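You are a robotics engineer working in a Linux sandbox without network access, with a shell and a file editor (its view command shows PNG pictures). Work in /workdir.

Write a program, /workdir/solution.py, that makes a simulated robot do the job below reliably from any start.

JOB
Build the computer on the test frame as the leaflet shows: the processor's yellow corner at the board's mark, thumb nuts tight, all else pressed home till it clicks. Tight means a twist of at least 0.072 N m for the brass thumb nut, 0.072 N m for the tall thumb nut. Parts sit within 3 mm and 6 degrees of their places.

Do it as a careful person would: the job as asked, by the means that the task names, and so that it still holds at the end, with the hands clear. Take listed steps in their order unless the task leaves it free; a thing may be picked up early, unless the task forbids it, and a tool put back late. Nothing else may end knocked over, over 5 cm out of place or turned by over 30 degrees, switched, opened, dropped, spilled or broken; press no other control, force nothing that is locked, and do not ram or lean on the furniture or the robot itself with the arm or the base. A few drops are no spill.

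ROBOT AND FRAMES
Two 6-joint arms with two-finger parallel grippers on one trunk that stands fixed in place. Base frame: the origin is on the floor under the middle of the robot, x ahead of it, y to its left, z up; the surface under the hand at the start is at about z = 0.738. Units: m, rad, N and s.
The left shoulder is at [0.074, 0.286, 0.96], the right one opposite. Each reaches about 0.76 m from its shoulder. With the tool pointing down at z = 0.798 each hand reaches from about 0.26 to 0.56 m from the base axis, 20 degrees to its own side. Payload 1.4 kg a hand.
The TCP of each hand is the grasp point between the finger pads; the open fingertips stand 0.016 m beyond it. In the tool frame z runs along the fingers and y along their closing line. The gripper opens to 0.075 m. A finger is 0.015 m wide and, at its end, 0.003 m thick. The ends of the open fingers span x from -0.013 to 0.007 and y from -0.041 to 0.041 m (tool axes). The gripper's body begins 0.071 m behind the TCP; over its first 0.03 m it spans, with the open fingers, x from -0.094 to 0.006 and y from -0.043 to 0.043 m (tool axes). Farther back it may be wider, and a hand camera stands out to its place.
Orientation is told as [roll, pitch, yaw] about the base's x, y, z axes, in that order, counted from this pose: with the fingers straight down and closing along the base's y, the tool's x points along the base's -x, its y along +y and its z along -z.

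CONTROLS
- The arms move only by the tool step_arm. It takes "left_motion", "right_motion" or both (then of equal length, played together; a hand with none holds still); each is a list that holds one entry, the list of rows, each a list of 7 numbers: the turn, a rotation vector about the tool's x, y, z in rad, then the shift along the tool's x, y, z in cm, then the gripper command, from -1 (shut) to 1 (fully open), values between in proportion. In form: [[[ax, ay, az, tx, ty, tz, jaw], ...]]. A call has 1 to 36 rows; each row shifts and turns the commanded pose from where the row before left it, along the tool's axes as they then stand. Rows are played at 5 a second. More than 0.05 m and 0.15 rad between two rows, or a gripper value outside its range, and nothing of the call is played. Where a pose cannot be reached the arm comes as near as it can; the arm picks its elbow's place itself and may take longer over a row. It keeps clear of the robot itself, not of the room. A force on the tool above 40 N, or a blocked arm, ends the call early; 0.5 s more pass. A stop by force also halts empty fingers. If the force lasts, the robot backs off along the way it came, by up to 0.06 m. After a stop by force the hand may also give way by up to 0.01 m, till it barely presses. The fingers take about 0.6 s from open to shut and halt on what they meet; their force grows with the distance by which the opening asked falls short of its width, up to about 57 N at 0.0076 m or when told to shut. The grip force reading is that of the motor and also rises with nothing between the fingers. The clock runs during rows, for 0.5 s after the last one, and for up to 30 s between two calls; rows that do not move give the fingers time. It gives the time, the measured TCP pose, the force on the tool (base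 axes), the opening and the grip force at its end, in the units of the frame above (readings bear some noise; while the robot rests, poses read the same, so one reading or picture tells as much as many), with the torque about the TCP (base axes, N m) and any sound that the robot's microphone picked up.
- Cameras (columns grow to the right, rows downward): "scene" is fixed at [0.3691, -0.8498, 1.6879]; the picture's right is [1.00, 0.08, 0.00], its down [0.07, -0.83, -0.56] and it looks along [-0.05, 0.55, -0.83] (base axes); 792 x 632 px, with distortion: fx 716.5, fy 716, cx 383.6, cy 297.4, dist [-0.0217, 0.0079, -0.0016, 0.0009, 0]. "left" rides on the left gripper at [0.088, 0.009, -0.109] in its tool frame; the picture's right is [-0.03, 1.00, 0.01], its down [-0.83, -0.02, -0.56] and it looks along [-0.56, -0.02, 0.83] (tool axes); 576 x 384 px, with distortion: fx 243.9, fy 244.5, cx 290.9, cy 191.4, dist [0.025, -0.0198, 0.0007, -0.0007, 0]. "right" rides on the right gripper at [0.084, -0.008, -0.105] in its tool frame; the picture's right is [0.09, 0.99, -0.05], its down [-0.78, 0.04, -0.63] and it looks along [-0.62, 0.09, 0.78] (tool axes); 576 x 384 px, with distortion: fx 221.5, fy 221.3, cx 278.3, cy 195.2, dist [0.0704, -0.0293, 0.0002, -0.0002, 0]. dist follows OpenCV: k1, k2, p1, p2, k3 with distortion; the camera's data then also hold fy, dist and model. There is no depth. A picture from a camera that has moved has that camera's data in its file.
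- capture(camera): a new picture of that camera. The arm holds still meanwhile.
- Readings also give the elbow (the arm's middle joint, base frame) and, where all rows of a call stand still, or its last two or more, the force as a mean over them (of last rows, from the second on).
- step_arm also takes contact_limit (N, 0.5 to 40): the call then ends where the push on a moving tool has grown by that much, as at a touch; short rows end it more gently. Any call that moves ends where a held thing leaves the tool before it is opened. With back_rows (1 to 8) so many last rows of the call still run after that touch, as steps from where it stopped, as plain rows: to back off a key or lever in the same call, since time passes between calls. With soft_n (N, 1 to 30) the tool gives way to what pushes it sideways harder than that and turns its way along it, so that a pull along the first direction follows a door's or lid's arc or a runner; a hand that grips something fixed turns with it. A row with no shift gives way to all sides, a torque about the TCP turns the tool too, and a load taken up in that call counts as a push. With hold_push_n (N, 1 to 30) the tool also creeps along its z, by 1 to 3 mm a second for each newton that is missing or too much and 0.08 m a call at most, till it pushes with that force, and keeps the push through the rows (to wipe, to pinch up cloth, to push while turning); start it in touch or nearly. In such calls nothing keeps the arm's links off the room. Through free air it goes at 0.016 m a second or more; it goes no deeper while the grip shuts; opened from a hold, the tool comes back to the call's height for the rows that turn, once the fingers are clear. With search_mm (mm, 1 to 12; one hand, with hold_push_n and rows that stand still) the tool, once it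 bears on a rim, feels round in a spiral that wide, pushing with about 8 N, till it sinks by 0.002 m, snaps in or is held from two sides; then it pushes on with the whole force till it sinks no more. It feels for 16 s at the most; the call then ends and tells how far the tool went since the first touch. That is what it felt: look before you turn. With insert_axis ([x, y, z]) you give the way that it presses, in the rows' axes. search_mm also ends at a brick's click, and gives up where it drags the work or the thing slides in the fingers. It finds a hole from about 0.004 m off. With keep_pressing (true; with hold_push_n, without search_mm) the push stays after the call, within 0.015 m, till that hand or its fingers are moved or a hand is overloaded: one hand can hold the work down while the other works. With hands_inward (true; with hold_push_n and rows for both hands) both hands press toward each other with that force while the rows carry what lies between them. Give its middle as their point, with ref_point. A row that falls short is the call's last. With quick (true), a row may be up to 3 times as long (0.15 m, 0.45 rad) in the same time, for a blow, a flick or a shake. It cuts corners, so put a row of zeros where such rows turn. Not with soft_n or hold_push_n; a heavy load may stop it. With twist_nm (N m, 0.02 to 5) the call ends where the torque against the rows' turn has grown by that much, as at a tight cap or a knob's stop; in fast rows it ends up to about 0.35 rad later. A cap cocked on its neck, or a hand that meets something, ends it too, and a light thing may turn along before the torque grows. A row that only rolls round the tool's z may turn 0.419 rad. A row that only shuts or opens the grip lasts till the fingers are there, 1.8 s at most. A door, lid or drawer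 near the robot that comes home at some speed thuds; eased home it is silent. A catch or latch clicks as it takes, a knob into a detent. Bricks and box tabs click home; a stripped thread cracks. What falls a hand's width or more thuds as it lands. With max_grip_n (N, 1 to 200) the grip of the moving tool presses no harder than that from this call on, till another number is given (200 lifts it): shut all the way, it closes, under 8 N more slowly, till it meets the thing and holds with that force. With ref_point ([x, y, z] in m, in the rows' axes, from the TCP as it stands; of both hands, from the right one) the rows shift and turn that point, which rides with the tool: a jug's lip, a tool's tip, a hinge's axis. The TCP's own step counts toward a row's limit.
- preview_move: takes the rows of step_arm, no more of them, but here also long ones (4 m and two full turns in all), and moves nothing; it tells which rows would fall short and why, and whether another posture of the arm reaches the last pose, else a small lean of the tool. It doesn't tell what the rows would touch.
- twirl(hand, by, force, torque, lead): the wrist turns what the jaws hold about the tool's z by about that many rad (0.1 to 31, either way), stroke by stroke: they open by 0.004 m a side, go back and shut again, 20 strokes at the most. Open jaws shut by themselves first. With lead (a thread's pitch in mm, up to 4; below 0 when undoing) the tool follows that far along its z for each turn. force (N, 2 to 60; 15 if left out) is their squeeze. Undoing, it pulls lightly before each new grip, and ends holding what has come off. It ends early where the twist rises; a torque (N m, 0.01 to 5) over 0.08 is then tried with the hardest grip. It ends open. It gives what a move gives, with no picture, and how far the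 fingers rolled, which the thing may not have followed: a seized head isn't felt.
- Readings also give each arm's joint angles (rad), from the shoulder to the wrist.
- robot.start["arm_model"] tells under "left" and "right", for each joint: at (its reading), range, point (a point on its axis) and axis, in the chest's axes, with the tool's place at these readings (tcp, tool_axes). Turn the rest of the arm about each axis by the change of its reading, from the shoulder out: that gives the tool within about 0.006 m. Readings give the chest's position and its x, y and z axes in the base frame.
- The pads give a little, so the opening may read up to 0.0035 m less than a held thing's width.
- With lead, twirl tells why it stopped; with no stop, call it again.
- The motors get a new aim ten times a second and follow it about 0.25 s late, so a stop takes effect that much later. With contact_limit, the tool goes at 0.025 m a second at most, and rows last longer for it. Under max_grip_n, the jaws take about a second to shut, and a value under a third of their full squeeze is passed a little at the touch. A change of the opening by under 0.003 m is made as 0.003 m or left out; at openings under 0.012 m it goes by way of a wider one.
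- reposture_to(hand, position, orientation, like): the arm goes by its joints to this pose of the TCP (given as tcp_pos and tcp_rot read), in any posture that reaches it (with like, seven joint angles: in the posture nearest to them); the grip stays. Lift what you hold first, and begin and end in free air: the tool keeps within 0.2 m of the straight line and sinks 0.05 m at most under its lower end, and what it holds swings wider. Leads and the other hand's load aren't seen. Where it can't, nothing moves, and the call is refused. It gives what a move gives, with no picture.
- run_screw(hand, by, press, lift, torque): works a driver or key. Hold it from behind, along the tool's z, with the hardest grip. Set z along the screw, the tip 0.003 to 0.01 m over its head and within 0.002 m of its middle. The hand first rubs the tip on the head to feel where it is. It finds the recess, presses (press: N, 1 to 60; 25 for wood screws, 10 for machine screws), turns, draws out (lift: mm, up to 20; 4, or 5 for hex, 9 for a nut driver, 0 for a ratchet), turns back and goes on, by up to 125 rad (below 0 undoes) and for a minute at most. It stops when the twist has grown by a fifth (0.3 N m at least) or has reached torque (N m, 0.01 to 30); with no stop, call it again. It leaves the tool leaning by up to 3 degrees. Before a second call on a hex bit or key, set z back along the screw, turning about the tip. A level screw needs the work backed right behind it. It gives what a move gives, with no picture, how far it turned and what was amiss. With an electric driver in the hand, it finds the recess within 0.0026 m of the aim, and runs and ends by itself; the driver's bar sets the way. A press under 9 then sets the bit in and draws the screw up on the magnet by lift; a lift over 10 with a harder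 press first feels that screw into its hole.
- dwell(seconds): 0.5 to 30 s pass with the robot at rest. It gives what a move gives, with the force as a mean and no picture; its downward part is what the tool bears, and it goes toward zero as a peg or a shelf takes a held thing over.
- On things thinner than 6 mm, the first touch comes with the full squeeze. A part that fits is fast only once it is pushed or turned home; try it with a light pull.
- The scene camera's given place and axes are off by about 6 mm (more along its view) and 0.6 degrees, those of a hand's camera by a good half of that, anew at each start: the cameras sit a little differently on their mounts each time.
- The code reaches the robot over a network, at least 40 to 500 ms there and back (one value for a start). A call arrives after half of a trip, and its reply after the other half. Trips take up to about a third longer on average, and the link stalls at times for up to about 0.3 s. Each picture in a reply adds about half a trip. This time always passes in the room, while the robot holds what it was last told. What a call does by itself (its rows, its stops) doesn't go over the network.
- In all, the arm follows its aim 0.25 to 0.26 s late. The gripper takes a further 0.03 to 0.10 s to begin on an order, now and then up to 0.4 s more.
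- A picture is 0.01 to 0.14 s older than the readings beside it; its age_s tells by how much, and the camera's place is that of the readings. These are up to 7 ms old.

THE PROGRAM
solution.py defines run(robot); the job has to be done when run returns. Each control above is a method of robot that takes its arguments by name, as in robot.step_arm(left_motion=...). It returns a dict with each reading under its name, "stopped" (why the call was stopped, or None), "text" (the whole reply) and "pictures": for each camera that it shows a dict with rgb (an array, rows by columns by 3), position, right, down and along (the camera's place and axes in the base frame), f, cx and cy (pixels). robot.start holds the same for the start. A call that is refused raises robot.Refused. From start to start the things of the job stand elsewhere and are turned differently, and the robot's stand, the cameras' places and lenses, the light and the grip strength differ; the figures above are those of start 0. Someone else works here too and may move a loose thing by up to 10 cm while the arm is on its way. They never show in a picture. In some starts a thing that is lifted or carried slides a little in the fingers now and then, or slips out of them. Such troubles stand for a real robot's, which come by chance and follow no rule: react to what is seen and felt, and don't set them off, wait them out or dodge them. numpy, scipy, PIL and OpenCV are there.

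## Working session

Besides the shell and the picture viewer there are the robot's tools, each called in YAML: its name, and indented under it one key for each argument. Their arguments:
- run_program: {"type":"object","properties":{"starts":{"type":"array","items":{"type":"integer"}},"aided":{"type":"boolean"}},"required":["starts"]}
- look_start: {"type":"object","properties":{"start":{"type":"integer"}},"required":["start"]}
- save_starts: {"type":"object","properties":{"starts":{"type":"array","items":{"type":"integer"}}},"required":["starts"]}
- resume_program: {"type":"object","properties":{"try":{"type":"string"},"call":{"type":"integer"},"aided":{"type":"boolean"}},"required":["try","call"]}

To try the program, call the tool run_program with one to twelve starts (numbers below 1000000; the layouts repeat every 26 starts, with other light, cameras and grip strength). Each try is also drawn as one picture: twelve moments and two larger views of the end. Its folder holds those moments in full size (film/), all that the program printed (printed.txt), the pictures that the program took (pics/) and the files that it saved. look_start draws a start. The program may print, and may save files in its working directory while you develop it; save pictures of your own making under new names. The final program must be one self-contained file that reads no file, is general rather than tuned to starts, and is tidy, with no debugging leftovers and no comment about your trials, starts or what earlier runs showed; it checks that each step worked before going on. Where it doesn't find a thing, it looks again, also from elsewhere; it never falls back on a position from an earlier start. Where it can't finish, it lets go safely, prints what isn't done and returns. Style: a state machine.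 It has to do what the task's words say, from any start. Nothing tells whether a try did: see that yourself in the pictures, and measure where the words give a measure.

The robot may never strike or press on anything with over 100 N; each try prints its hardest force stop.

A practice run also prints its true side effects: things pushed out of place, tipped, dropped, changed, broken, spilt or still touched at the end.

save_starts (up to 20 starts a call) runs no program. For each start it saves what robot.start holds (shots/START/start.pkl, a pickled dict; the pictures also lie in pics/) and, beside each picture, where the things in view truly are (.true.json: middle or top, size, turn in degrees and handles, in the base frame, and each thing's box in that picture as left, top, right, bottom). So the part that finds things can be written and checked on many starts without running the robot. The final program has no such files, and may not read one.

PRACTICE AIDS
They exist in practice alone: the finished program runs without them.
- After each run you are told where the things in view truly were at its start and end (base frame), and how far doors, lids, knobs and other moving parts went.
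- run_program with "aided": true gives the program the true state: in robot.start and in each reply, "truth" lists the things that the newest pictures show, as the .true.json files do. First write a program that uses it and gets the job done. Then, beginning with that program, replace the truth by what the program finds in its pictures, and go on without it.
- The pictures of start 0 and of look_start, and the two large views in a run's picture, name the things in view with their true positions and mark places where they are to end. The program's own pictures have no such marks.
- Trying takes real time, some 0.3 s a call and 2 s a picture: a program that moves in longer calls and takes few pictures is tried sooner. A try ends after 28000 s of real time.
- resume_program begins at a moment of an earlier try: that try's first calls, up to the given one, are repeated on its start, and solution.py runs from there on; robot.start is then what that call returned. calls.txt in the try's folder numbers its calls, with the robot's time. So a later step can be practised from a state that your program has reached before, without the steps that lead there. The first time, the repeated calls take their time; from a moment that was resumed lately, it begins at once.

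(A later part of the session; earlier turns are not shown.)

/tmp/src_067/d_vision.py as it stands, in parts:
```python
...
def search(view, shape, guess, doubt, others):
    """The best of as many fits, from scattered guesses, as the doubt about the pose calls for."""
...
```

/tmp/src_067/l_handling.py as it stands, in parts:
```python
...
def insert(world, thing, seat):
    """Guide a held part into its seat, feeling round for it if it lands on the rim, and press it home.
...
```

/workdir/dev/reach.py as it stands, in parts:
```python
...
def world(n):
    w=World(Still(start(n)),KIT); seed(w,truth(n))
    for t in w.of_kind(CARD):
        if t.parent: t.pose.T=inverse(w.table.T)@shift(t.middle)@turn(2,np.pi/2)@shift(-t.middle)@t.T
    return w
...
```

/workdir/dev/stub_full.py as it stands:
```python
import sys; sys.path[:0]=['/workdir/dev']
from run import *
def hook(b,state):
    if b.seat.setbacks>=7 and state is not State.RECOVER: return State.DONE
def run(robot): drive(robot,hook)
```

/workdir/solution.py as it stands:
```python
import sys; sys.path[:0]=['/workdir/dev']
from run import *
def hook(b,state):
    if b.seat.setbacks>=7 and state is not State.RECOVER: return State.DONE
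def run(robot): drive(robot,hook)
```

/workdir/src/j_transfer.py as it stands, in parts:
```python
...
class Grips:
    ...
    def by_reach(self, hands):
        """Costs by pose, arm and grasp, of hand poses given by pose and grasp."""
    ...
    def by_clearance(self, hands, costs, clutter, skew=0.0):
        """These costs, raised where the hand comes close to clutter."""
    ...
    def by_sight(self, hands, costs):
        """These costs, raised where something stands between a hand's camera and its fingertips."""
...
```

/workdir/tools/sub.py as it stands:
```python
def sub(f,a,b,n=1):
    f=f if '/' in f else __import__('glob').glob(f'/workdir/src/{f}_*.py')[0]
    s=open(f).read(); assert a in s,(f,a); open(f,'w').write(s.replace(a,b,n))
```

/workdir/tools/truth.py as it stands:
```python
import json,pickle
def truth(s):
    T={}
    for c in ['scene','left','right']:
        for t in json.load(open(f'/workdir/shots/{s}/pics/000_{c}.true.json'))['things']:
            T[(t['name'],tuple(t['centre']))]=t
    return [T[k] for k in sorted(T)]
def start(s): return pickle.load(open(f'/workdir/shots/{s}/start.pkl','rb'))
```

View /workdir/v/a.png

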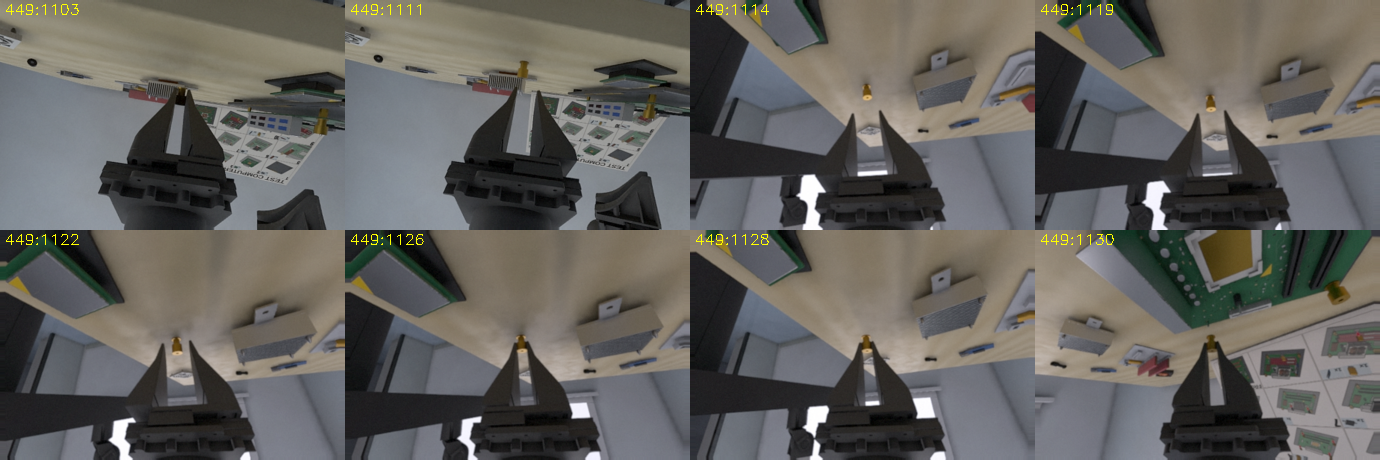

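```bash
cd /workdir && cat tools/sub.py && python - <<'E'
import sys; sys.path.insert(0,'tools')
from sub import sub
sub('j','''    def at(self, T):
        """Costs by arm and grasp of holding the part in a pose, and the ways round that cost least."""
        hands = (T @ self.thing.kind.turns)[:, None] @ self.tools
        costs = self.by_clearance(hands, self.by_reach(hands), self.clutter)
''','''    def by_sight(self, hands, costs):
        """These costs, raised where something stands between a hand's camera and its fingertips."""
        costs = costs.copy()
        for a, arm in enumerate(self.world.arms):
            line = np.c_[np.linspace(arm.mount.T[:3, 3], END * MM * UP, 20)[2:-2], np.zeros(16)]
            p, g = np.nonzero(np.isfinite(costs[:, a]))
            costs[p, a, g] += np.minimum(250 * (0.005 - self.clutter.gap(hands[p, g], line, 0.005)), 1.5) * (1 + (self.thing.kind in NUTS))
        return costs

    def at(self, T):
        """Costs by arm and grasp of holding the part in a pose, and the ways round that cost least."""
        hands = (T @ self.thing.kind.turns)[:, None] @ self.tools
        costs = self.by_sight(hands, self.by_clearance(hands, self.by_reach(hands), self.clutter))
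''')
E
cp dev/stub_full.py solution.py
cat > /tmp/cmp.sh <<'E'
#!/bin/bash
python /workdir/dev/mock.py $1 t 2>&1 | grep "TAKE\|slide \|Trace\|Error\|:\|END" | sed 's/^@[0-9]* t[0-9]* real[0-9]* TAKE //' > /tmp/plan_$2_$1.txt; rm -rf /tmp/mock$1
E
chmod +x /tmp/cmp.sh; time (for l in 7 2 9 12; do echo $l; done | xargs -P2 -I{} /tmp/cmp.sh {} new); cat /tmp/plan_new_7.txt
```

```text
def sub(f,a,b,n=1):
    f=f if '/' in f else __import__('glob').glob(f'/workdir/src/{f}_*.py')[0]
    s=open(f).read(); assert a in s,(f,a); open(f,'w').write(s.replace(a,b,n))
mainboard 0.5 L20[0,74,21]=
brass thumb nut 2.0 L-40[0,0,14]=
brass thumb nut 5.1 L95[0,0,14]_L-40[0,0,14]=
brass thumb nut 2.0 L-40[0,0,14]=
brass thumb nut 3.3 L-45[0,0,14]=
brass thumb nut 6.6 R60[0,0,14]=~7
processor 2.2 L20[0,0,1]=
storage module 0.0 L0[0,0,10]=
heat sink 2.7 L40[0,0,22]=
tall thumb nut 2.0 L-40[0,0,30]=
tall thumb nut 5.4 R-45[0,0,30]_L30[0,0,30]=
tall thumb nut 0.7 L30[0,0,30]=
cooling fan 7.1 R45[24,0,9]=
fan guard 2.4 L45[0,0,7]=
memory module 16.1 R-45[0,0,25]=L35[45,0,25]=~28
memory module 20.2 R55[0,0,25]=L-35[45,0,25]=R-70[-45,0,19]=L20[0,0,23]=~35
boot stick 0.4 L20[0,0,33]=
   slide L 20.0 21.5 [19.9 34.   0. ] 15.4 2.1 1.6
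network card 6.9 R130[4,26,22]=L-30[0,-5,36]=
END @1973 t3376 real79 
real	2m33.394s
user	4m31.881s
sys	0m1.607s
```

```bash
cd /workdir && grep -c by_sight src/j_transfer.py && cp src/j_transfer.py /tmp/j_new.py && cp /tmp/src_067/j_transfer.py src/ && (for l in 7 2 9 12; do echo $l; done | xargs -P2 -I{} /tmp/cmp.sh {} old); cp /tmp/j_new.py src/j_transfer.py; for l in 7 2 9 12; do echo == $l; diff /tmp/plan_old_$l.txt /tmp/plan_new_$l.txt | grep '^[<>]' | cut -c1-100; done; grep -c by_sight src/j_transfer.py
```

```text
2
== 7
< fan guard 2.3 L45[0,0,7]=
> fan guard 2.4 L45[0,0,7]=
< END @1973 t3376 real75 
> END @1973 t3376 real79 
== 2
<    slide R 50.0 21.5 [ 19.9   0.  -34. ] 4.3 1.7 0.8
>    slide R 40.0 21.5 [ 19.9   0.  -34. ] 4.3 1.7 0.5
< storage module 0.7 R20[0,0,10]=
> storage module 0.6 R20[0,0,10]=
< cooling fan 1.8 R35[0,0,9]=
> cooling fan 1.7 R35[0,0,9]=
< END @1876 t3260 real65 
> END @1871 t3256 real67 
== 9
< processor 2.3 R50[0,0,1]=
> processor 4.0 R30[0,0,1]=
< tall thumb nut 2.8 R60[0,0,30]=
> tall thumb nut 4.9 R55[0,0,30]=
< fan guard 2.3 R45[0,0,7]=
> fan guard 2.6 R45[0,0,7]=
< END @1957 t3271 real49 
> END @1976 t3290 real55 
== 12
< fan guard 2.9 R45[-12,0,7]=
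> fan guard 2.9 R40[-12,0,7]=
< END @2046 t3430 real72 
> END @2053 t3437 real72 
2
```

```bash
cd /workdir && python - <<'E'
import glob,re,collections
D=collections.defaultdict(list)
for f in sorted(glob.glob('runs/0[3-6]*/printed.txt')):
    lean=None; n=None
    for l in open(f):
        if l.startswith('@') or l.startswith('END'):
            if n is not None and lean is not None: D[lean].append('%d%s'%(n,'' if ' CHECK' in l else '!'))
            n=None
            m=re.search(r'TAKE .* nut [\d.]+ [LR](-?\d+)',l)
            if m: lean=int(m.group(1))
            if re.search(r'INSERT .* nut',l): n=0
        elif n is not None and l.strip().startswith('peck'): n+=1
for k in sorted(D): print(k,' '.join(D[k]))
E
```

```text
-55 3
-50 4 4 16
-45 24 3 7 14 9 2 4 12 17 6 2 12 1 8 25 20 1 2 22
-40 8 1 4 4 5 12 1 1 13 1 7
0 1 1 1 2
30 2
50 3
55 1 3 2 2 0! 0! 5 2 6 1 9 1 1 1 1 6 8 1 2 6 1 2 12 3 10 1 4 4 4 1 18 3 8 1
60 1 5
65 1 1 1
```

```bash
cd /workdir && python - <<'E'
import glob,re,collections
for f in sorted(glob.glob('runs/0[4-6]*/printed.txt')):
    L=[l.split() for l in open(f) if re.match(r'(END )?@\d+ t\d+ real',l)]
    L=[l[1:]+['END'] if l[0]=='END' else l for l in L]
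    if not any('nut' in l for l in L): continue
    R=collections.Counter(); T=collections.Counter()
    for a,b in zip(L,L[1:]):
        k='TIGHT' if a[3]=='TIGHTEN' else 'nut' if 'nut' in a else 'rest'
        R[k]+=int(b[2][4:])-int(a[2][4:]); T[k]+=int(b[1][1:])-int(a[1][1:])
    print(f[5:-12],{k:(R[k],T[k]) for k in R})
E
```

```text
045_start16 {'rest': (740, 768), 'nut': (525, 599), 'TIGHT': (1468, 1422)}
045_start6 {'rest': (199, 242), 'nut': (267, 299), 'TIGHT': (510, 539)}
048_start260 {'rest': (3375, 1953), 'nut': (551, 500), 'TIGHT': (1558, 1272)}
048_start261 {'rest': (168, 156), 'nut': (208, 216), 'TIGHT': (223, 191)}
048_start263 {'rest': (174, 163), 'nut': (117, 144), 'TIGHT': (357, 297)}
048_start265 {'rest': (167, 156), 'nut': (193, 203), 'TIGHT': (209, 177)}
051_start264 {'rest': (946, 897), 'nut': (491, 496), 'TIGHT': (1982, 1563)}
051_start265 {'rest': (249, 205), 'nut': (30, 41)}
053_start264 {'rest': (2563, 1609), 'nut': (622, 555), 'TIGHT': (1889, 1507)}
053_start265 {'rest': (868, 733), 'nut': (750, 788), 'TIGHT': (1407, 1145)}
053_start280 {'rest': (1215, 1096), 'nut': (694, 661), 'TIGHT': (1780, 1377)}
053_start289 {'rest': (258, 213), 'nut': (375, 483), 'TIGHT': (369, 353)}
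060_start334 {'rest': (1334, 1130), 'nut': (533, 527), 'TIGHT': (1777, 1476)}
060_start336 {'rest': (1229, 1131), 'nut': (624, 639), 'TIGHT': (1439, 1182)}
060_start339 {'rest': (1254, 1110), 'nut': (485, 482), 'TIGHT': (1559, 1222)}
060_start347 {'rest': (2779, 1462), 'nut': (877, 756), 'TIGHT': (2079, 1523)}
066_start417 {'rest': (1782, 1912), 'nut': (325, 312)}
066_start421 {'rest': (3357, 2790), 'nut': (260, 273)}
066_start422 {'rest': (1428, 1503), 'nut': (167, 175)}
066_start424 {'rest': (1984, 1949), 'nut': (76, 84)}
066_start427 {'rest': (4690, 3697), 'nut': (132, 151)}
```

```bash
cd /workdir && for d in runs/067_* runs/060_*; do echo $d $(stat -c %y $d/solution.py | cut -c12-19) $(stat -c %y $d/printed.txt | cut -c12-19) $(grep END $d/printed.txt); done; nproc
```

```text
runs/067_start389 10:01:24 10:34:02 END @967 t1792 real1956
runs/067_start416 10:01:07 10:21:32 END @544 t876 real1224
runs/067_start418 10:00:57 10:25:19 END @750 t1118 real1460
runs/067_start419 10:01:31 10:23:45 END @639 t978 real1328
runs/067_start423 10:00:21 10:27:34 END @803 t1357 real1632
runs/067_start426 10:00:37 10:27:49 END @915 t1312 real1631
runs/067_start428 10:00:53 10:26:13 END @768 t1215 real1519
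runs/067_start429 10:00:18 10:24:24 END @750 t1146 real1446
runs/067_start432 10:00:11 10:21:33 END @645 t958 real1282
runs/067_start433 10:00:14 10:24:01 END @685 t1068 real1426
runs/067_start435 10:01:14 10:28:38 END @738 t1396 real1642
runs/067_start438 10:01:38 10:38:15 END @1111 t2120 real2194
runs/060_start334 02:55:04 03:55:50 END @2178 t3133 real3645
runs/060_start336 02:54:56 03:49:50 END @1786 t2952 real3293
runs/060_start339 02:55:15 03:50:15 END @1885 t2814 real3299
runs/060_start347 02:55:01 04:30:39 END @2295 t3741 real5737
2
```

```bash
cd /workdir && sed -i 's/setbacks>=7/setbacks>=9/' dev/stub_full.py && cp dev/stub_full.py solution.py && cat solution.py
```

```text
import sys; sys.path[:0]=['/workdir/dev']
from run import *
def hook(b,state):
    if b.seat.setbacks>=9 and state is not State.RECOVER: return State.DONE
def run(robot): drive(robot,hook)
```

run_program:
  starts: [444,445,446,451,454,456,460,461,462,464,467,475]
  aided: true

```text
start 444: the program ran to its end; ended at 2989 s after 1953 calls; force stops 0; side effects: none; picture: runs/069_start444/film.png
truly, at the start (base frame, m): test frame middle [0.52, 0.021, 0.766], turned -130.0 degrees; mainboard middle [0.762, 0.15, 0.763], turned -146.0 degrees; processor middle [0.325, -0.021, 0.761], turned 23.0 degrees; heat sink middle [0.364, -0.109, 0.766], turned -158.0 degrees; brass thumb nut middle [0.262, -0.037, 0.754], turned 102.0 degrees; brass thumb nut middle [0.61, 0.299, 0.754], turned 89.0 degrees; brass thumb nut middle [0.683, 0.411, 0.754], turned -108.0 degrees; brass thumb nut middle [0.217, -0.08, 0.754], turned -12.0 degrees; storage module middle [0.259, -0.257, 0.755], turned -172.0 degrees; tall thumb nut middle [0.575, 0.229, 0.754],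 turned 173.0 degrees; tall thumb nut middle [0.657, 0.285, 0.754], turned 46.0 degrees; cooling fan middle [0.26, -0.434, 0.755], turned 12.0 degrees; fan guard middle [0.319, -0.189, 0.753], turned -26.0 degrees; memory module middle [0.46, -0.205, 0.768], turned -143.0 degrees; memory module middle [0.48, -0.232, 0.768], turned 37.0 degrees; network card middle [0.408, -0.372, 0.753], turned -143.0 degrees
truly, at the end (base frame, m): test frame middle [0.519, 0.053, 0.766], turned -111.0 degrees; mainboard middle [0.519, 0.053, 0.789], turned -111.0 degrees; heat sink middle [0.531, 0.054, 0.8], turned -111.0 degrees; brass thumb nut middle [0.419, 0.01, 0.785], turned -171.0 degrees; brass thumb nut middle [0.475, 0.153, 0.785], turned 90.0 degrees; brass thumb nut middle [0.599, 0.105, 0.785], turned -136.0 degrees; brass thumb nut middle [0.563, -0.046, 0.785], turned -127.0 degrees; storage module middle [0.509, -0.015, 0.783], turned -111.0 degrees; tall thumb nut middle [0.547, 0.095, 0.806], turned -25.0 degrees; tall thumb nut middle [0.515, 0.012, 0.806], turned 174.0 degrees; cooling fan middle [0.531, 0.054, 0.819], turned 158.0 degrees; fan guard middle [0.531, 0.054, 0.827], turned -22.0 degrees; memory module middle [0.485, 0.066, 0.792], turned -112.0 degrees; memory module middle [0.463, 0.075, 0.792], turned -112.0 degrees; network card middle [0.547, 0.119, 0.799], turned -111.0 degrees; yellow boot stick middle [0.447, 0.081, 0.8], turned 69.0 degrees

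start 445: the program ran to its end; ended at 2855 s after 1801 calls; force stops 0; side effects: none; picture: runs/069_start445/film.png
truly, at the start (base frame, m): test frame middle [0.502, 0.043, 0.754], turned 158.0 degrees; mainboard middle [0.642, 0.385, 0.752], turned -113.0 degrees; processor middle [0.353, -0.167, 0.749], turned 110.0 degrees; heat sink middle [0.764, -0.36, 0.754], turned -78.0 degrees; brass thumb nut middle [0.358, 0.151, 0.743], turned 48.0 degrees; brass thumb nut middle [0.32, 0.167, 0.743], turned 1.0 degrees; brass thumb nut middle [0.459, 0.271, 0.743], turned 85.0 degrees; brass thumb nut middle [0.45, 0.342, 0.743], turned 13.0 degrees; storage module middle [0.435, -0.187, 0.744], turned 176.0 degrees; tall thumb nut middle [0.554, -0.312, 0.743], turned -165.0 degrees; tall thumb nut middle [0.366, -0.342, 0.743], turned 61.0 degrees; cooling fan middle [0.511, -0.391, 0.744], turned 4.0 degrees; fan guard middle [0.41, -0.462, 0.742], turned 41.0 degrees; memory module middle [0.568, -0.198, 0.756], turned 82.0 degrees; memory module middle [0.6, -0.203, 0.756], turned 82.0 degrees; network card middle [0.358, -0.259, 0.742], turned 119.0 degrees
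truly, at the end (base frame, m): test frame middle [0.5, 0.044, 0.754], turned 157.0 degrees; mainboard middle [0.5, 0.045, 0.776], turned 157.0 degrees; processor middle [0.5, 0.033, 0.768], turned 157.0 degrees; heat sink middle [0.499, 0.032, 0.787], turned -23.0 degrees; brass thumb nut middle [0.461, 0.141, 0.773], turned -61.0 degrees; brass thumb nut middle [0.403, 0.005, 0.773], turned 86.0 degrees; brass thumb nut middle [0.547, -0.033, 0.773], turned 146.0 degrees; brass thumb nut middle [0.597, 0.083, 0.773], turned -34.0 degrees; storage module middle [0.435, 0.056, 0.77], turned 157.0 degrees; tall thumb nut middle [0.461, 0.049, 0.793], turned -46.0 degrees; tall thumb nut middle [0.539, 0.016, 0.793], turned 26.0 degrees; cooling fan middle [0.499, 0.032, 0.805], turned 67.0 degrees; fan guard middle [0.499, 0.032, 0.812], turned 157.0 degrees; memory module middle [0.513, 0.076, 0.78], turned 157.0 degrees; memory module middle [0.522, 0.097, 0.78], turned 157.0 degrees; network card middle [0.563, 0.016, 0.786], turned 157.0 degrees

start 446: the program did not end by itself; ended at 1275 s after 772 calls; force stops 0; side effects: none; picture: runs/069_start446/film.png
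truly, at the start (base frame, m): test frame middle [0.62, 0.019, 0.768], turned -28.0 degrees; mainboard middle [0.63, 0.268, 0.765], turned 14.0 degrees; processor middle [0.4, -0.057, 0.764], turned -122.0 degrees; heat sink middle [0.471, -0.167, 0.767], turned -157.0 degrees; brass thumb nut middle [0.35, -0.194, 0.756], turned 157.0 degrees; brass thumb nut middle [0.433, 0.188, 0.756], turned 75.0 degrees; brass thumb nut middle [0.473, 0.279, 0.756], turned 162.0 degrees; brass thumb nut middle [0.37, -0.128, 0.756], turned 46.0 degrees; storage module middle [0.374, -0.333, 0.757], turned 101.0 degrees; tall thumb nut middle [0.475, 0.4, 0.756], turned 83.0 degrees; tall thumb nut middle [0.473, 0.226, 0.756], turned -83.0 degrees; cooling fan middle [0.571, -0.473, 0.757], turned 16.0 degrees; fan guard middle [0.633, -0.356, 0.755], turned 81.0 degrees; memory module middle [0.601, -0.226, 0.769], turned 78.0 degrees; memory module middle [0.631, -0.232, 0.769], turned -102.0 degrees; network card middle [0.45, -0.294, 0.755], turned -55.0 degrees
truly, at the end (base frame, m): test frame middle [0.589, 0.034, 0.768], turned -8.0 degrees; mainboard middle [0.589, 0.035, 0.79], turned -8.0 degrees; processor middle [0.4, -0.057, 0.764], turned -122.0 degrees; heat sink middle [0.471, -0.167, 0.767], turned -157.0 degrees; brass thumb nut middle [0.653, -0.05, 0.786], turned -117.0 degrees; brass thumb nut middle [0.522, 0.098, 0.786], turned 143.0 degrees; brass thumb nut middle [0.473, 0.279, 0.756], turned 162.0 degrees; brass thumb nut middle [0.505, -0.03, 0.786], turned 127.0 degrees; storage module middle [0.374, -0.333, 0.757], turned 101.0 degrees; tall thumb nut middle [0.475, 0.4, 0.756], turned 83.0 degrees; tall thumb nut middle [0.473, 0.226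, 0.756], turned -83.0 degrees; cooling fan middle [0.571, -0.473, 0.757], turned 16.0 degrees; fan guard middle [0.633, -0.356, 0.755], turned 81.0 degrees; memory module middle [0.601, -0.226, 0.769], turned 78.0 degrees; memory module middle [0.631, -0.232, 0.769], turned -102.0 degrees; network card middle [0.45, -0.294, 0.755], turned -55.0 degrees
9 s5
     #539 r brass q74 s6
   held [-1.3  0.8  0.5] c684
@539 t864 real1222 INSERT brass thumb nut 
     #541 r mainb q64 s8; test  q65 s10; brass q65 s3
     #543 r mainb q61 s16; test  q68 s16; brass q62 s1
     #548 r mainb q65 s4; test  q69 s20; brass q65 s4
   peck 0.0 0.0 [-4.9  6.9 -3.  -0.6 -0.5  4. ]
@551 t880 real1241 CHECK brass thumb nut 
     #552 r mainb q67 s7; test  q66 s5; brass q64 s1
   sits [-18.5  15.5  -1.5  -0.6  -0.7   3.3]
@552 t880 real1242 TIGHTEN brass thumb nut 
   stroke right 40.0 100.0
     #554 r mainb q72 s4; test  q71 s10; brass q72 s3
     #556 r mainb q68 s4; test  q69 s5
     #558 r mainb q67 s1; test  q69 s3
     #563 r mainb q67 s11; test  q69 s5
     #577 r mainb q67 s9; test  q68 s35
     #590 r mainb q67 s21; test  q70 s5
     #605 r mainb q66 s10; test  q68 s26
     #619 r mainb q67 s13; test  q70 s33
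     #633 r mainb q65 s12; test  q68 s29
     #647 r mainb q66 s13; test  q68 s56
     #661 r mainb q66 s20; test  q69 s4
     #675 r mainb q66 s8; test  q69 s33
   twist 7.8 0.111
@705 t1123 real1575 CHECK brass thumb nut 
     #706 r mainb q74 s13; test  q71 s5; brass q67 s1
   sits [ 4.9 -2.5 -0.3 -0.2 -0.3  0.4]
@706 t1123 real1576 CHOOSE  
@706 t1123 real1576 FIND brass thumb nut 
   found [481. 276. 757.] up [ 1. -0. -0.] w0.54 c330
@711 t1134 real1582 PLAN brass thumb nut 
   slide L 50.0 21.5 [38.3 -6.6 15.4] 22.4 9.4 1.0
@711 t1134 real1584 SLIDE mainboard 
     #714 l slott q72 s0; mainb q69 s7
     #716 l mainb q69 s7
     #718 l mainb q64 s3
     #721 l mainb q65 s1
     #728 l mainb q73 s2
@728 t1164 real1642 CHOOSE  
@728 t1164 real1642 FIND brass thumb nut 
   found [481. 276. 757.] up [ 1. -0.  0.] w0.55 c437
@732 t1175 real1649 PLAN brass thumb nut 
   slide L 40.0 21.5 [ -4.2 -12.5 -37.4] inf 9.4 0.7
@732 t1175 real1673 SLIDE mainboard 
     #734 l mainb q74 s4
     #736 l mainb q74 s6
     #738 l mainb q73 s3
     #742 l mainb q74 s1
     #749 l mainb q74 s2
@749 t1215 real1712 CHOOSE  
@749 t1215 real1712 FIND brass thumb nut 
   found [481. 276. 757.] up [ 1. -0. -0.] w0.54 c495
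@753 t1227 real1718 PLAN brass thumb nut 
   slide L 40.0 21.5 [ -2.6  -7.8 -25.4] inf 9.4 0.7
@753 t1227 real1740 SLIDE mainboard 
     #755 l mainb q74 s3
     #757 l mainb q74 s3
     #760 l mainb q72 s2
     #763 l mainb q73 s0
     #768 l mainb q75 s0
@768 t1264 real1767 CHOOSE  
@768 t1264 real1767 FIND brass thumb nut 
   found [480. 276. 757.] up [1. 0. 0.] w0.53 c392
@772 t1275 real1774 PLAN brass thumb nut

start 451: the program ran to its end; ended at 3299 s after 2308 calls; force stops 0; side effects: none; picture: runs/069_start451/film.png
truly, at the start (base frame, m): test frame middle [0.56, -0.034, 0.751], turned 162.0 degrees; mainboard middle [0.633, 0.217, 0.749], turned 174.0 degrees; processor middle [0.541, -0.552, 0.746], turned 75.0 degrees; heat sink middle [0.397, -0.347, 0.751], turned -128.0 degrees; brass thumb nut middle [0.319, -0.398, 0.74], turned -92.0 degrees; brass thumb nut middle [0.465, 0.138, 0.74], turned -169.0 degrees; brass thumb nut middle [0.427, 0.203, 0.74], turned 49.0 degrees; brass thumb nut middle [0.48, 0.233, 0.74], turned -111.0 degrees; storage module middle [0.416, -0.464, 0.74], turned -104.0 degrees; tall thumb nut middle [0.335, -0.493, 0.739], turned -171.0 degrees; tall thumb nut middle [0.383, -0.016, 0.739], turned 52.0 degrees; cooling fan middle [0.387, -0.192, 0.74], turned -31.0 degrees; fan guard middle [0.69, -0.408, 0.738], turned 77.0 degrees; memory module middle [0.58, -0.3, 0.753], turned -116.0 degrees; memory module middle [0.609, -0.314, 0.753], turned 64.0 degrees; network card middle [0.338, -0.252, 0.738], turned 154.0 degrees
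truly, at the end (base frame, m): test frame middle [0.531, -0.021, 0.751], turned 177.0 degrees; mainboard middle [0.531, -0.02, 0.774], turned 177.0 degrees; heat sink middle [0.535, -0.033, 0.784], turned 177.0 degrees; brass thumb nut middle [0.611, 0.051, 0.77], turned -70.0 degrees; brass thumb nut middle [0.452, -0.093, 0.77], turned 56.0 degrees; brass thumb nut middle [0.459, 0.058, 0.77], turned -140.0 degrees; storage module middle [0.465, -0.033, 0.767], turned -3.0 degrees; tall thumb nut middle [0.579, -0.034, 0.791], turned -38.0 degrees; tall thumb nut middle [0.492, -0.03, 0.791], turned -138.0 degrees; cooling fan middle [0.535, -0.033, 0.803], turned -92.0 degrees; fan guard middle [0.535, -0.033, 0.811], turned 88.0 degrees; memory module middle [0.533, 0.015, 0.777], turned 178.0 degrees; memory module middle [0.534, 0.038, 0.777], turned 177.0 degrees; network card middle [0.602, -0.026, 0.783], turned 177.0 degrees; yellow boot stick middle [0.535, 0.055, 0.784], turned -4.0 degrees; chip carrier middle [0.535, -0.554, 0.739], turned -109.0 degrees

start 454: the program ran to its end; ended at 3117 s after 2037 calls; force stops 0; side effects: none; picture: runs/069_start454/film.png
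truly, at the start (base frame, m): test frame middle [0.558, -0.025, 0.767], turned -71.0 degrees; mainboard middle [0.61, 0.262, 0.764], turned 70.0 degrees; processor middle [0.449, -0.245, 0.763], turned -120.0 degrees; heat sink middle [0.541, -0.234, 0.766], turned -79.0 degrees; brass thumb nut middle [0.398, 0.174, 0.756], turned 160.0 degrees; brass thumb nut middle [0.388, 0.243, 0.756], turned 157.0 degrees; brass thumb nut middle [0.375, -0.273, 0.756], turned -178.0 degrees; brass thumb nut middle [0.391, 0.334, 0.756], turned -103.0 degrees; storage module middle [0.665, -0.454, 0.757], turned -95.0 degrees; tall thumb nut middle [0.445, 0.244, 0.756], turned -178.0 degrees; tall thumb nut middle [0.348, -0.437, 0.755], turned -176.0 degrees; cooling fan middle [0.574, -0.374, 0.757], turned -157.0 degrees; fan guard middle [0.685, -0.352, 0.754], turned 3.0 degrees; memory module middle [0.695, -0.182, 0.769], turned 104.0 degrees; memory module middle [0.725, -0.175, 0.769], turned 104.0 degrees; network card middle [0.441, -0.443, 0.754], turned -30.0 degrees
truly, at the end (base frame, m): test frame middle [0.522, -0.016, 0.767], turned -79.0 degrees; mainboard middle [0.522, -0.016, 0.788], turned -79.0 degrees; heat sink middle [0.531, -0.009, 0.798], turned -80.0 degrees; brass thumb nut middle [0.437, 0.042, 0.785], turned -169.0 degrees; brass thumb nut middle [0.559, 0.065, 0.785], turned -166.0 degrees; brass thumb nut middle [0.464, -0.1, 0.785], turned -107.0 degrees; brass thumb nut middle [0.606, -0.073, 0.785], turned -116.0 degrees; storage module middle [0.548, -0.075, 0.782], turned -79.0 degrees; tall thumb nut middle [0.524, 0.032, 0.804], turned 92.0 degrees; tall thumb nut middle [0.54, -0.05, 0.804], turned -174.0 degrees; cooling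 fan middle [0.531, -0.009, 0.817], turned -170.0 degrees; fan guard middle [0.531, -0.009, 0.824], turned 10.0 degrees; memory module middle [0.489, -0.022, 0.792], turned -79.0 degrees; memory module middle [0.467, -0.026, 0.792], turned -79.0 degrees; network card middle [0.512, 0.051, 0.798], turned -79.0 degrees; yellow boot stick middle [0.451, -0.029, 0.799], turned -79.0 degrees

start 456: the program ran to its end; ended at 2896 s after 1675 calls; force stops 0; side effects: none; picture: runs/069_start456/film.png
truly, at the start (base frame, m): test frame middle [0.53, 0.086, 0.767], turned -75.0 degrees; mainboard middle [0.57, 0.368, 0.764], turned 72.0 degrees; processor middle [0.707, -0.233, 0.762], turned -59.0 degrees; heat sink middle [0.454, -0.216, 0.766], turned -85.0 degrees; brass thumb nut middle [0.417, 0.37, 0.756], turned -21.0 degrees; brass thumb nut middle [0.425, -0.332, 0.756], turned -122.0 degrees; brass thumb nut middle [0.405, -0.401, 0.756], turned -76.0 degrees; brass thumb nut middle [0.417, 0.26, 0.756], turned -82.0 degrees; storage module middle [0.38, -0.213, 0.756], turned 42.0 degrees; tall thumb nut middle [0.397, 0.035, 0.755], turned -126.0 degrees; tall thumb nut middle [0.395, 0.307, 0.755], turned 41.0 degrees; cooling fan middle [0.427, -0.103, 0.756], turned 49.0 degrees; fan guard middle [0.56, -0.439, 0.754], turned 168.0 degrees; memory module middle [0.573, -0.126, 0.769], turned 79.0 degrees; memory module middle [0.61, -0.145, 0.769], turned -96.0 degrees; network card middle [0.531, -0.311, 0.754], turned -30.0 degrees
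truly, at the end (base frame, m): test frame middle [0.509, 0.109, 0.767], turned -73.0 degrees; mainboard middle [0.509, 0.109, 0.789], turned -73.0 degrees; heat sink middle [0.518, 0.117, 0.799], turned -73.0 degrees; brass thumb nut middle [0.538, 0.195, 0.785], turned -4.0 degrees; brass thumb nut middle [0.461, 0.017, 0.785], turned 50.0 degrees; brass thumb nut middle [0.601, 0.061, 0.785], turned 112.0 degrees; brass thumb nut middle [0.417, 0.157, 0.785], turned 131.0 degrees; storage module middle [0.542, 0.052, 0.782], turned 108.0 degrees; tall thumb nut middle [0.506, 0.157, 0.805], turned -128.0 degrees; tall thumb nut middle [0.531, 0.076, 0.805], turned 50.0 degrees; cooling fan middle [0.518, 0.117, 0.817], turned 17.0 degrees; fan guard middle [0.518, 0.117, 0.824], turned -163.0 degrees; memory module middle [0.477, 0.099, 0.792], turned -72.0 degrees; memory module middle [0.455, 0.092, 0.792], turned -73.0 degrees; network card middle [0.491, 0.175, 0.798], turned -72.0 degrees; yellow boot stick middle [0.439, 0.087, 0.799], turned -72.0 degrees

start 460: the program ran to its end; ended at 2576 s after 1496 calls; force stops 0; side effects: none; picture: runs/069_start460/film.png
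truly, at the start (base frame, m): test frame middle [0.48, 0.141, 0.75], turned -83.0 degrees; mainboard middle [0.487, 0.47, 0.747], turned -84.0 degrees; processor middle [0.349, -0.066, 0.745], turned -92.0 degrees; heat sink middle [0.465, -0.133, 0.749], turned -85.0 degrees; brass thumb nut middle [0.356, 0.274, 0.738], turned -98.0 degrees; brass thumb nut middle [0.477, 0.281, 0.738], turned -38.0 degrees; brass thumb nut middle [0.37, 0.368, 0.738], turned 89.0 degrees; brass thumb nut middle [0.27, 0.507, 0.738], turned -21.0 degrees; storage module middle [0.647, 0.107, 0.739], turned 107.0 degrees; tall thumb nut middle [0.378, -0.137, 0.738], turned 17.0 degrees; tall thumb nut middle [0.417, -0.288, 0.738], turned 72.0 degrees; cooling fan middle [0.736, -0.151, 0.739], turned -88.0 degrees; fan guard middle [0.549, -0.256, 0.736], turned 105.0 degrees; memory module middle [0.597, -0.073, 0.752], turned -82.0 degrees; memory module middle [0.63, -0.068, 0.752], turned -82.0 degrees; network card middle [0.347, 0.038, 0.736], turned 178.0 degrees
truly, at the end (base frame, m): test frame middle [0.449, 0.144, 0.75], turned -63.0 degrees; mainboard middle [0.449, 0.143, 0.773], turned -63.0 degrees; heat sink middle [0.457, 0.153, 0.784], turned -63.0 degrees; brass thumb nut middle [0.345, 0.179, 0.769], turned -145.0 degrees; brass thumb nut middle [0.414, 0.04, 0.769], turned -153.0 degrees; brass thumb nut middle [0.464, 0.239, 0.769], turned 106.0 degrees; brass thumb nut middle [0.553, 0.109, 0.769], turned -166.0 degrees; storage module middle [0.494, 0.09, 0.766], turned 117.0 degrees; tall thumb nut middle [0.437, 0.193, 0.79], turned -19.0 degrees; tall thumb nut middle [0.478, 0.113, 0.79], turned -158.0 degrees; cooling fan middle [0.457,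 0.153, 0.803], turned -63.0 degrees; fan guard middle [0.457, 0.153, 0.811], turned -153.0 degrees; memory module middle [0.417, 0.127, 0.776], turned -63.0 degrees; memory module middle [0.396, 0.117, 0.776], turned -64.0 degrees; network card middle [0.419, 0.21, 0.783], turned -63.0 degrees; yellow boot stick middle [0.38, 0.109, 0.784], turned -64.0 degrees

start 461: the program ran to its end; ended at 3775 s after 2306 calls; force stops 0; side effects: none; picture: runs/069_start461/film.png
truly, at the start (base frame, m): test frame middle [0.517, 0.052, 0.76], turned -84.0 degrees; mainboard middle [0.607, 0.396, 0.757], turned -86.0 degrees; processor middle [0.406, -0.364, 0.755], turned -152.0 degrees; heat sink middle [0.449, -0.167, 0.759], turned -175.0 degrees; brass thumb nut middle [0.365, 0.192, 0.748], turned -23.0 degrees; brass thumb nut middle [0.326, -0.213, 0.748], turned -155.0 degrees; brass thumb nut middle [0.425, 0.223, 0.748], turned 157.0 degrees; brass thumb nut middle [0.406, 0.356, 0.748], turned 95.0 degrees; storage module middle [0.34, -0.128, 0.749], turned 145.0 degrees; tall thumb nut middle [0.457, 0.283, 0.748], turned -129.0 degrees; tall thumb nut middle [0.437, -0.256, 0.748], turned -52.0 degrees; cooling fan middle [0.337, -0.282, 0.749], turned -148.0 degrees; fan guard middle [0.432, -0.492, 0.747], turned 93.0 degrees; memory module middle [0.572, -0.236, 0.762], turned -111.0 degrees; memory module middle [0.603, -0.248, 0.762], turned 69.0 degrees; network card middle [0.357, 0.022, 0.747], turned -73.0 degrees
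truly, at the end (base frame, m): test frame middle [0.492, 0.046, 0.76], turned -103.0 degrees; mainboard middle [0.491, 0.047, 0.782], turned -103.0 degrees; heat sink middle [0.504, 0.048, 0.793], turned -104.0 degrees; brass thumb nut middle [0.435, 0.137, 0.778], turned -98.0 degrees; brass thumb nut middle [0.401, -0.011, 0.778], turned -133.0 degrees; brass thumb nut middle [0.562, 0.108, 0.778], turned -66.0 degrees; brass thumb nut middle [0.549, -0.045, 0.778], turned -117.0 degrees; storage module middle [0.491, -0.021, 0.776], turned 77.0 degrees; tall thumb nut middle [0.514, 0.091, 0.799], turned 127.0 degrees; tall thumb nut middle [0.494, 0.006, 0.799], turned -175.0 degrees; cooling fan middle [0.504, 0.048, 0.812], turned -14.0 degrees; fan guard middle [0.504, 0.048, 0.819], turned 166.0 degrees; memory module middle [0.457, 0.054, 0.786], turned -103.0 degrees; memory module middle [0.434, 0.06, 0.786], turned -103.0 degrees; network card middle [0.51, 0.115, 0.792], turned -102.0 degrees; yellow boot stick middle [0.417, 0.064, 0.793], turned 77.0 degrees

start 462: the program ran to its end; ended at 2415 s after 1339 calls; force stops 0; side effects: tc chip is still touched; picture: runs/069_start462/film.png
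truly, at the start (base frame, m): test frame middle [0.542, 0.063, 0.757], turned -71.0 degrees; mainboard middle [0.601, 0.475, 0.755], turned 53.0 degrees; processor middle [0.433, -0.152, 0.753], turned 75.0 degrees; heat sink middle [0.521, -0.135, 0.757], turned -81.0 degrees; brass thumb nut middle [0.586, -0.26, 0.746], turned -139.0 degrees; brass thumb nut middle [0.454, 0.283, 0.746], turned -147.0 degrees; brass thumb nut middle [0.517, 0.226, 0.746], turned 90.0 degrees; brass thumb nut middle [0.425, 0.311, 0.746], turned 20.0 degrees; storage module middle [0.468, 0.193, 0.747], turned -58.0 degrees; tall thumb nut middle [0.424, -0.05, 0.746], turned -86.0 degrees; tall thumb nut middle [0.414, -0.267, 0.746], turned -150.0 degrees; cooling fan middle [0.537, -0.331, 0.747], turned -151.0 degrees; fan guard middle [0.623, -0.36, 0.745], turned 61.0 degrees; memory module middle [0.654, -0.129, 0.759], turned 80.0 degrees; memory module middle [0.684, -0.134, 0.759], turned 80.0 degrees; network card middle [0.76, -0.178, 0.745], turned -45.0 degrees
truly, at the end (base frame, m): test frame middle [0.502, 0.042, 0.757], turned -34.0 degrees; mainboard middle [0.501, 0.042, 0.779], turned -34.0 degrees; processor middle [0.158, -0.476, 0.986], turned -143.0 degrees; heat sink middle [0.521, -0.135, 0.757], turned -81.0 degrees; brass thumb nut middle [0.521, -0.058, 0.775], turned -108.0 degrees; brass thumb nut middle [0.471, 0.126, 0.775], turned 65.0 degrees; brass thumb nut middle [0.402, 0.023, 0.775], turned -171.0 degrees; brass thumb nut middle [0.602, 0.062, 0.775], turned -175.0 degrees; storage module middle [0.468, 0.193, 0.747], turned -58.0 degrees; tall thumb nut middle [0.422, -0.051, 0.746], turned -170.0 degrees; tall thumb nut middle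 [0.414, -0.267, 0.746], turned -150.0 degrees; cooling fan middle [0.537, -0.331, 0.747], turned -151.0 degrees; fan guard middle [0.623, -0.36, 0.745], turned 61.0 degrees; memory module middle [0.654, -0.129, 0.759], turned 80.0 degrees; memory module middle [0.684, -0.134, 0.759], turned 80.0 degrees; network card middle [0.76, -0.178, 0.745], turned -45.0 degrees

start 464: the program ran to its end; ended at 2634 s after 1790 calls; force stops 0; side effects: none; picture: runs/069_start464/film.png
truly, at the start (base frame, m): test frame middle [0.553, 0.124, 0.761], turned -90.0 degrees; mainboard middle [0.579, 0.4, 0.758], turned 104.0 degrees; processor middle [0.36, 0.073, 0.756], turned 121.0 degrees; heat sink middle [0.509, -0.067, 0.761], turned -73.0 degrees; brass thumb nut middle [0.518, 0.253, 0.75], turned 159.0 degrees; brass thumb nut middle [0.529, -0.311, 0.75], turned -9.0 degrees; brass thumb nut middle [0.324, 0.305, 0.75], turned 137.0 degrees; brass thumb nut middle [0.349, 0.333, 0.75], turned 23.0 degrees; storage module middle [0.366, -0.076, 0.751], turned -86.0 degrees; tall thumb nut middle [0.376, 0.155, 0.75], turned -42.0 degrees; tall thumb nut middle [0.544, -0.167, 0.75], turned -113.0 degrees; cooling fan middle [0.484, -0.227, 0.751], turned -116.0 degrees; fan guard middle [0.615, -0.397, 0.748], turned 169.0 degrees; memory module middle [0.633, -0.174, 0.763], turned 101.0 degrees; memory module middle [0.662, -0.168, 0.763], turned -79.0 degrees; network card middle [0.354, -0.216, 0.748], turned 152.0 degrees
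truly, at the end (base frame, m): test frame middle [0.542, 0.097, 0.761], turned -112.0 degrees; mainboard middle [0.541, 0.098, 0.783], turned -112.0 degrees; heat sink middle [0.554, 0.097, 0.793], turned 67.0 degrees; brass thumb nut middle [0.502, 0.192, 0.779], turned -90.0 degrees; brass thumb nut middle [0.581, 0.003, 0.779], turned -24.0 degrees; brass thumb nut middle [0.447, 0.057, 0.779], turned -13.0 degrees; brass thumb nut middle [0.617, 0.145, 0.779], turned -93.0 degrees; storage module middle [0.531, 0.033, 0.776], turned -112.0 degrees; tall thumb nut middle [0.538, 0.059, 0.799], turned -78.0 degrees; tall thumb nut middle [0.569, 0.136, 0.799], turned -155.0 degrees; cooling fan middle [0.554, 0.097, 0.811], turned -113.0 degrees; fan guard middle [0.554, 0.097, 0.818], turned -113.0 degrees; memory module middle [0.51, 0.11, 0.786], turned -112.0 degrees; memory module middle [0.49, 0.119, 0.786], turned -112.0 degrees; network card middle [0.569, 0.16, 0.792], turned -112.0 degrees; yellow boot stick middle [0.474, 0.125, 0.793], turned -112.0 degrees

start 467: the program ran to its end; ended at 3389 s after 2266 calls; force stops 0; side effects: none; picture: runs/069_start467/film.png
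truly, at the start (base frame, m): test frame middle [0.565, 0.275, 0.766], turned 7.0 degrees; mainboard middle [0.584, 0.51, 0.764], turned 129.0 degrees; processor middle [0.343, -0.004, 0.762], turned -68.0 degrees; heat sink middle [0.603, -0.278, 0.766], turned -25.0 degrees; brass thumb nut middle [0.393, 0.379, 0.755], turned 166.0 degrees; brass thumb nut middle [0.431, 0.399, 0.755], turned -93.0 degrees; brass thumb nut middle [0.505, -0.109, 0.755], turned 107.0 degrees; brass thumb nut middle [0.404, 0.571, 0.755], turned -44.0 degrees; storage module middle [0.358, 0.278, 0.756], turned -21.0 degrees; tall thumb nut middle [0.363, -0.112, 0.755], turned 103.0 degrees; tall thumb nut middle [0.437, 0.504, 0.755], turned 42.0 degrees; cooling fan middle [0.758, -0.165, 0.756], turned 25.0 degrees; fan guard middle [0.439, -0.188, 0.753], turned -81.0 degrees; memory module middle [0.501, -0.002, 0.768], turned 103.0 degrees; memory module middle [0.555, 0.014, 0.768], turned -76.0 degrees; network card middle [0.644, 0.093, 0.753], turned 111.0 degrees
truly, at the end (base frame, m): test frame middle [0.559, 0.268, 0.766], turned 1.0 degrees; mainboard middle [0.559, 0.268, 0.788], turned 1.0 degrees; heat sink middle [0.553, 0.279, 0.798], turned 1.0 degrees; brass thumb nut middle [0.487, 0.193, 0.784], turned 39.0 degrees; brass thumb nut middle [0.484, 0.319, 0.784], turned 31.0 degrees; brass thumb nut middle [0.634, 0.196, 0.784], turned -23.0 degrees; brass thumb nut middle [0.631, 0.343, 0.784], turned -81.0 degrees; storage module middle [0.622, 0.285, 0.782], turned 1.0 degrees; tall thumb nut middle [0.596, 0.28, 0.805], turned 39.0 degrees; tall thumb nut middle [0.511, 0.279, 0.804], turned -58.0 degrees; cooling fan middle [0.553, 0.279, 0.817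], turned 91.0 degrees; fan guard middle [0.553, 0.279, 0.824], turned 1.0 degrees; memory module middle [0.559, 0.234, 0.791], turned 1.0 degrees; memory module middle [0.56, 0.212, 0.791], turned 1.0 degrees; network card middle [0.489, 0.269, 0.798], turned 1.0 degrees; yellow boot stick middle [0.56, 0.195, 0.798], turned -178.0 degrees

start 475: the program ran to its end; ended at 1749 s after 886 calls; force stops 1, the hardest at 40 N; side effects: tc frame on the floor; tc board on the floor; tc nut0 on the floor; tc nut1 on the floor; tc nut3 on the floor; tc tall0 on the floor; picture: runs/069_start475/film.png
truly, at the start (base frame, m): test frame middle [0.527, 0.138, 0.767], turned 166.0 degrees; mainboard middle [0.577, 0.402, 0.764], turned -178.0 degrees; processor middle [0.385, 0.021, 0.763], turned -111.0 degrees; heat sink middle [0.503, -0.107, 0.766], turned -85.0 degrees; brass thumb nut middle [0.416, 0.244, 0.756], turned -77.0 degrees; brass thumb nut middle [0.486, 0.286, 0.756], turned 110.0 degrees; brass thumb nut middle [0.35, -0.166, 0.756], turned -20.0 degrees; brass thumb nut middle [0.467, 0.33, 0.756], turned 51.0 degrees; storage module middle [0.398, 0.168, 0.757], turned 176.0 degrees; tall thumb nut middle [0.46, 0.407, 0.755], turned 44.0 degrees; tall thumb nut middle [0.501, -0.347, 0.755], turned -45.0 degrees; cooling fan middle [0.756, -0.242, 0.757], turned 29.0 degrees; fan guard middle [0.365, -0.261, 0.754], turned 36.0 degrees; memory module middle [0.639, -0.164, 0.769], turned 101.0 degrees; memory module middle [0.67, -0.158, 0.769], turned 101.0 degrees; network card middle [0.599, -0.338, 0.754], turned 21.0 degrees
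truly, at the end (base frame, m): test frame middle [0.381, 0.589, 0.027], turned -35.0 degrees; mainboard middle [0.382, 0.589, 0.049], turned -35.0 degrees; processor middle [0.385, 0.021, 0.763], turned -111.0 degrees; heat sink middle [0.503, -0.107, 0.766], turned -85.0 degrees; brass thumb nut middle [0.35, -0.166, 0.756], turned -20.0 degrees; storage module middle [0.398, 0.168, 0.757], turned 176.0 degrees; tall thumb nut middle [0.501, -0.347, 0.755], turned -45.0 degrees; cooling fan middle [0.756, -0.242, 0.757], turned 29.0 degrees; fan guard middle [0.365, -0.261, 0.754], turned 36.0 degrees; memory module middle [0.639, -0.164, 0.769], turned 101.0 degrees; memory module middle [0.67, -0.158, 0.769], turned 101.0 degrees; network card middle [0.599, -0.338, 0.754], turned 21.0 degrees; yellow boot stick middle [0.612, -0.189, 0.757], turned 117.0 degrees; chip carrier middle [0.385, 0.021, 0.755], turned -111.0 degrees; slotted stand middle [0.634, -0.165, 0.756], turned -79.0 degrees
```

```bash
cd /workdir; for d in runs/069_*; do echo $d $(stat -c %y $d/printed.txt | cut -c12-19) $(grep END $d/printed.txt); done; cat tools/sb.py; python tools/sb.py 475 462 446 | cut -c1-2500
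```

```text
runs/069_start444 13:42:52 END @1953 t2989 real3727
runs/069_start445 13:45:18 END @1801 t2855 real3933
runs/069_start446 13:09:11
runs/069_start451 14:05:23 END @2308 t3299 real5087
runs/069_start454 13:50:30 END @2037 t3117 real4241
runs/069_start456 13:41:52 END @1675 t2896 real3629
runs/069_start460 13:37:41 END @1496 t2576 real3407
runs/069_start461 14:02:28 END @2306 t3775 real4920
runs/069_start462 13:32:43 END @1339 t2415 real3073
runs/069_start464 13:38:35 END @1790 t2634 real3446
runs/069_start467 14:08:17 END @2266 t3389 real5214
runs/069_start475 13:17:57 END @886 t1748 real2292
import sys,glob,re
for s in sys.argv[1:]:
    d=sorted(glob.glob(f'/workdir/runs/*_start{s}'))[-1]; at=''; o=[]; pecks=0; last=''
    for l in open(d+'/printed.txt'):
        l=l.rstrip()
        if l.startswith('@'):
            if pecks>4: o.append(f'[{at} {pecks} pecks]')
            pecks=0; w=l.split(); at=w[0]+' '+' '.join(w[4:5])[:5]; st=w[3]
            if w[3] in('SLIDE','DRAG','PRESS','SURVEY','HAND_OVER') and w[0]!='@2': o.append(f'{at} {w[3][:6]}')
        elif 'peck' in l: pecks+=1
        elif l.startswith(('DROP','GIVE')): o.append('\n  '+at+' '+l[:4])
        elif 'guess' in l: o.append('g '+' '.join(l.split()[1:3]))
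        elif 'found' in l and st=='SEARCH': o.append(re.sub(r'.*up | w.*|\s+','',l) and 'up'+re.sub(r'\s+',' ',re.sub(r'.*up | w.*','',l)))
        elif re.match(r'[a-z_]+: |Not fit|All parts|Traceback|\w+Error',l): o.append(at+' '+re.sub(r'the \w+ arm was stopped: stopped in row \d+ |; the commanded.*|the ','',l)[:90])
    print(s,' | '.join(o))
475 [@136 brass 8 pecks] | [@293 brass 9 pecks] | @444 brass take: brass thumb nut is not where it was | g 1.46 1.42 | up[ 1. 0. -0.] | [@471 brass 11 pecks] | @532 brass tighten: (left hand): held thing left tool | @679 brass tighten: (left hand): force on tool passed its limit at 40 N (readings are from after stop | @710 brass check: brass thumb nut does not sit on its seat | g 0.47 0.47 | g 0.80 0.56 | up[-0. -0. 1.] | @750 brass insert: brass thumb nut has slid too far in fingers | @784 brass recover: (left hand): held thing left tool | g 0.00 0.00 | g 0.00 0.00 | @825 mainb SURVEY
462 [@143 brass 14 pecks] | @488 brass take: jaws stopped at 0.0 mm on brass thumb nut | g 0.84 0.83 | up[1. 0. 0.] | @659 mainb SLIDE | @680 mainb SLIDE | @701 mainb SLIDE | [@769 brass 9 pecks] | @1035 proce set_down: processor did not stay where it was set down | @1071 proce take: jaws stopped at 0.0 mm on processor | g 0.42 0.15 | g 0.96 0.96 | up[-0. 0. 1.] | @1111 proce take: jaws stopped at 0.0 mm on processor | g 0.91 0.90 | up[0. 0. 1.] | @1143 proce take: jaws stopped at 0.0 mm on processor | g 0.90 0.90 | up[0. 0. 1.] | @1179 proce take: jaws stopped at 0.0 mm on processor | g 0.88 0.87 | up[0. 0. 1.] | @1234 proce insert: mainboard does not show where it was | @1246 proce HAND_O | @1268 proce HAND_O | @1296 proce insert: mainboard does not show where it was | @1324 proce HAND_O | @1324 proce hand_over: processor does not sit in fingers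 as it should
446 @498 mainb SLIDE | @711 mainb SLIDE | @732 mainb SLIDE | @753 mainb SLIDE
```

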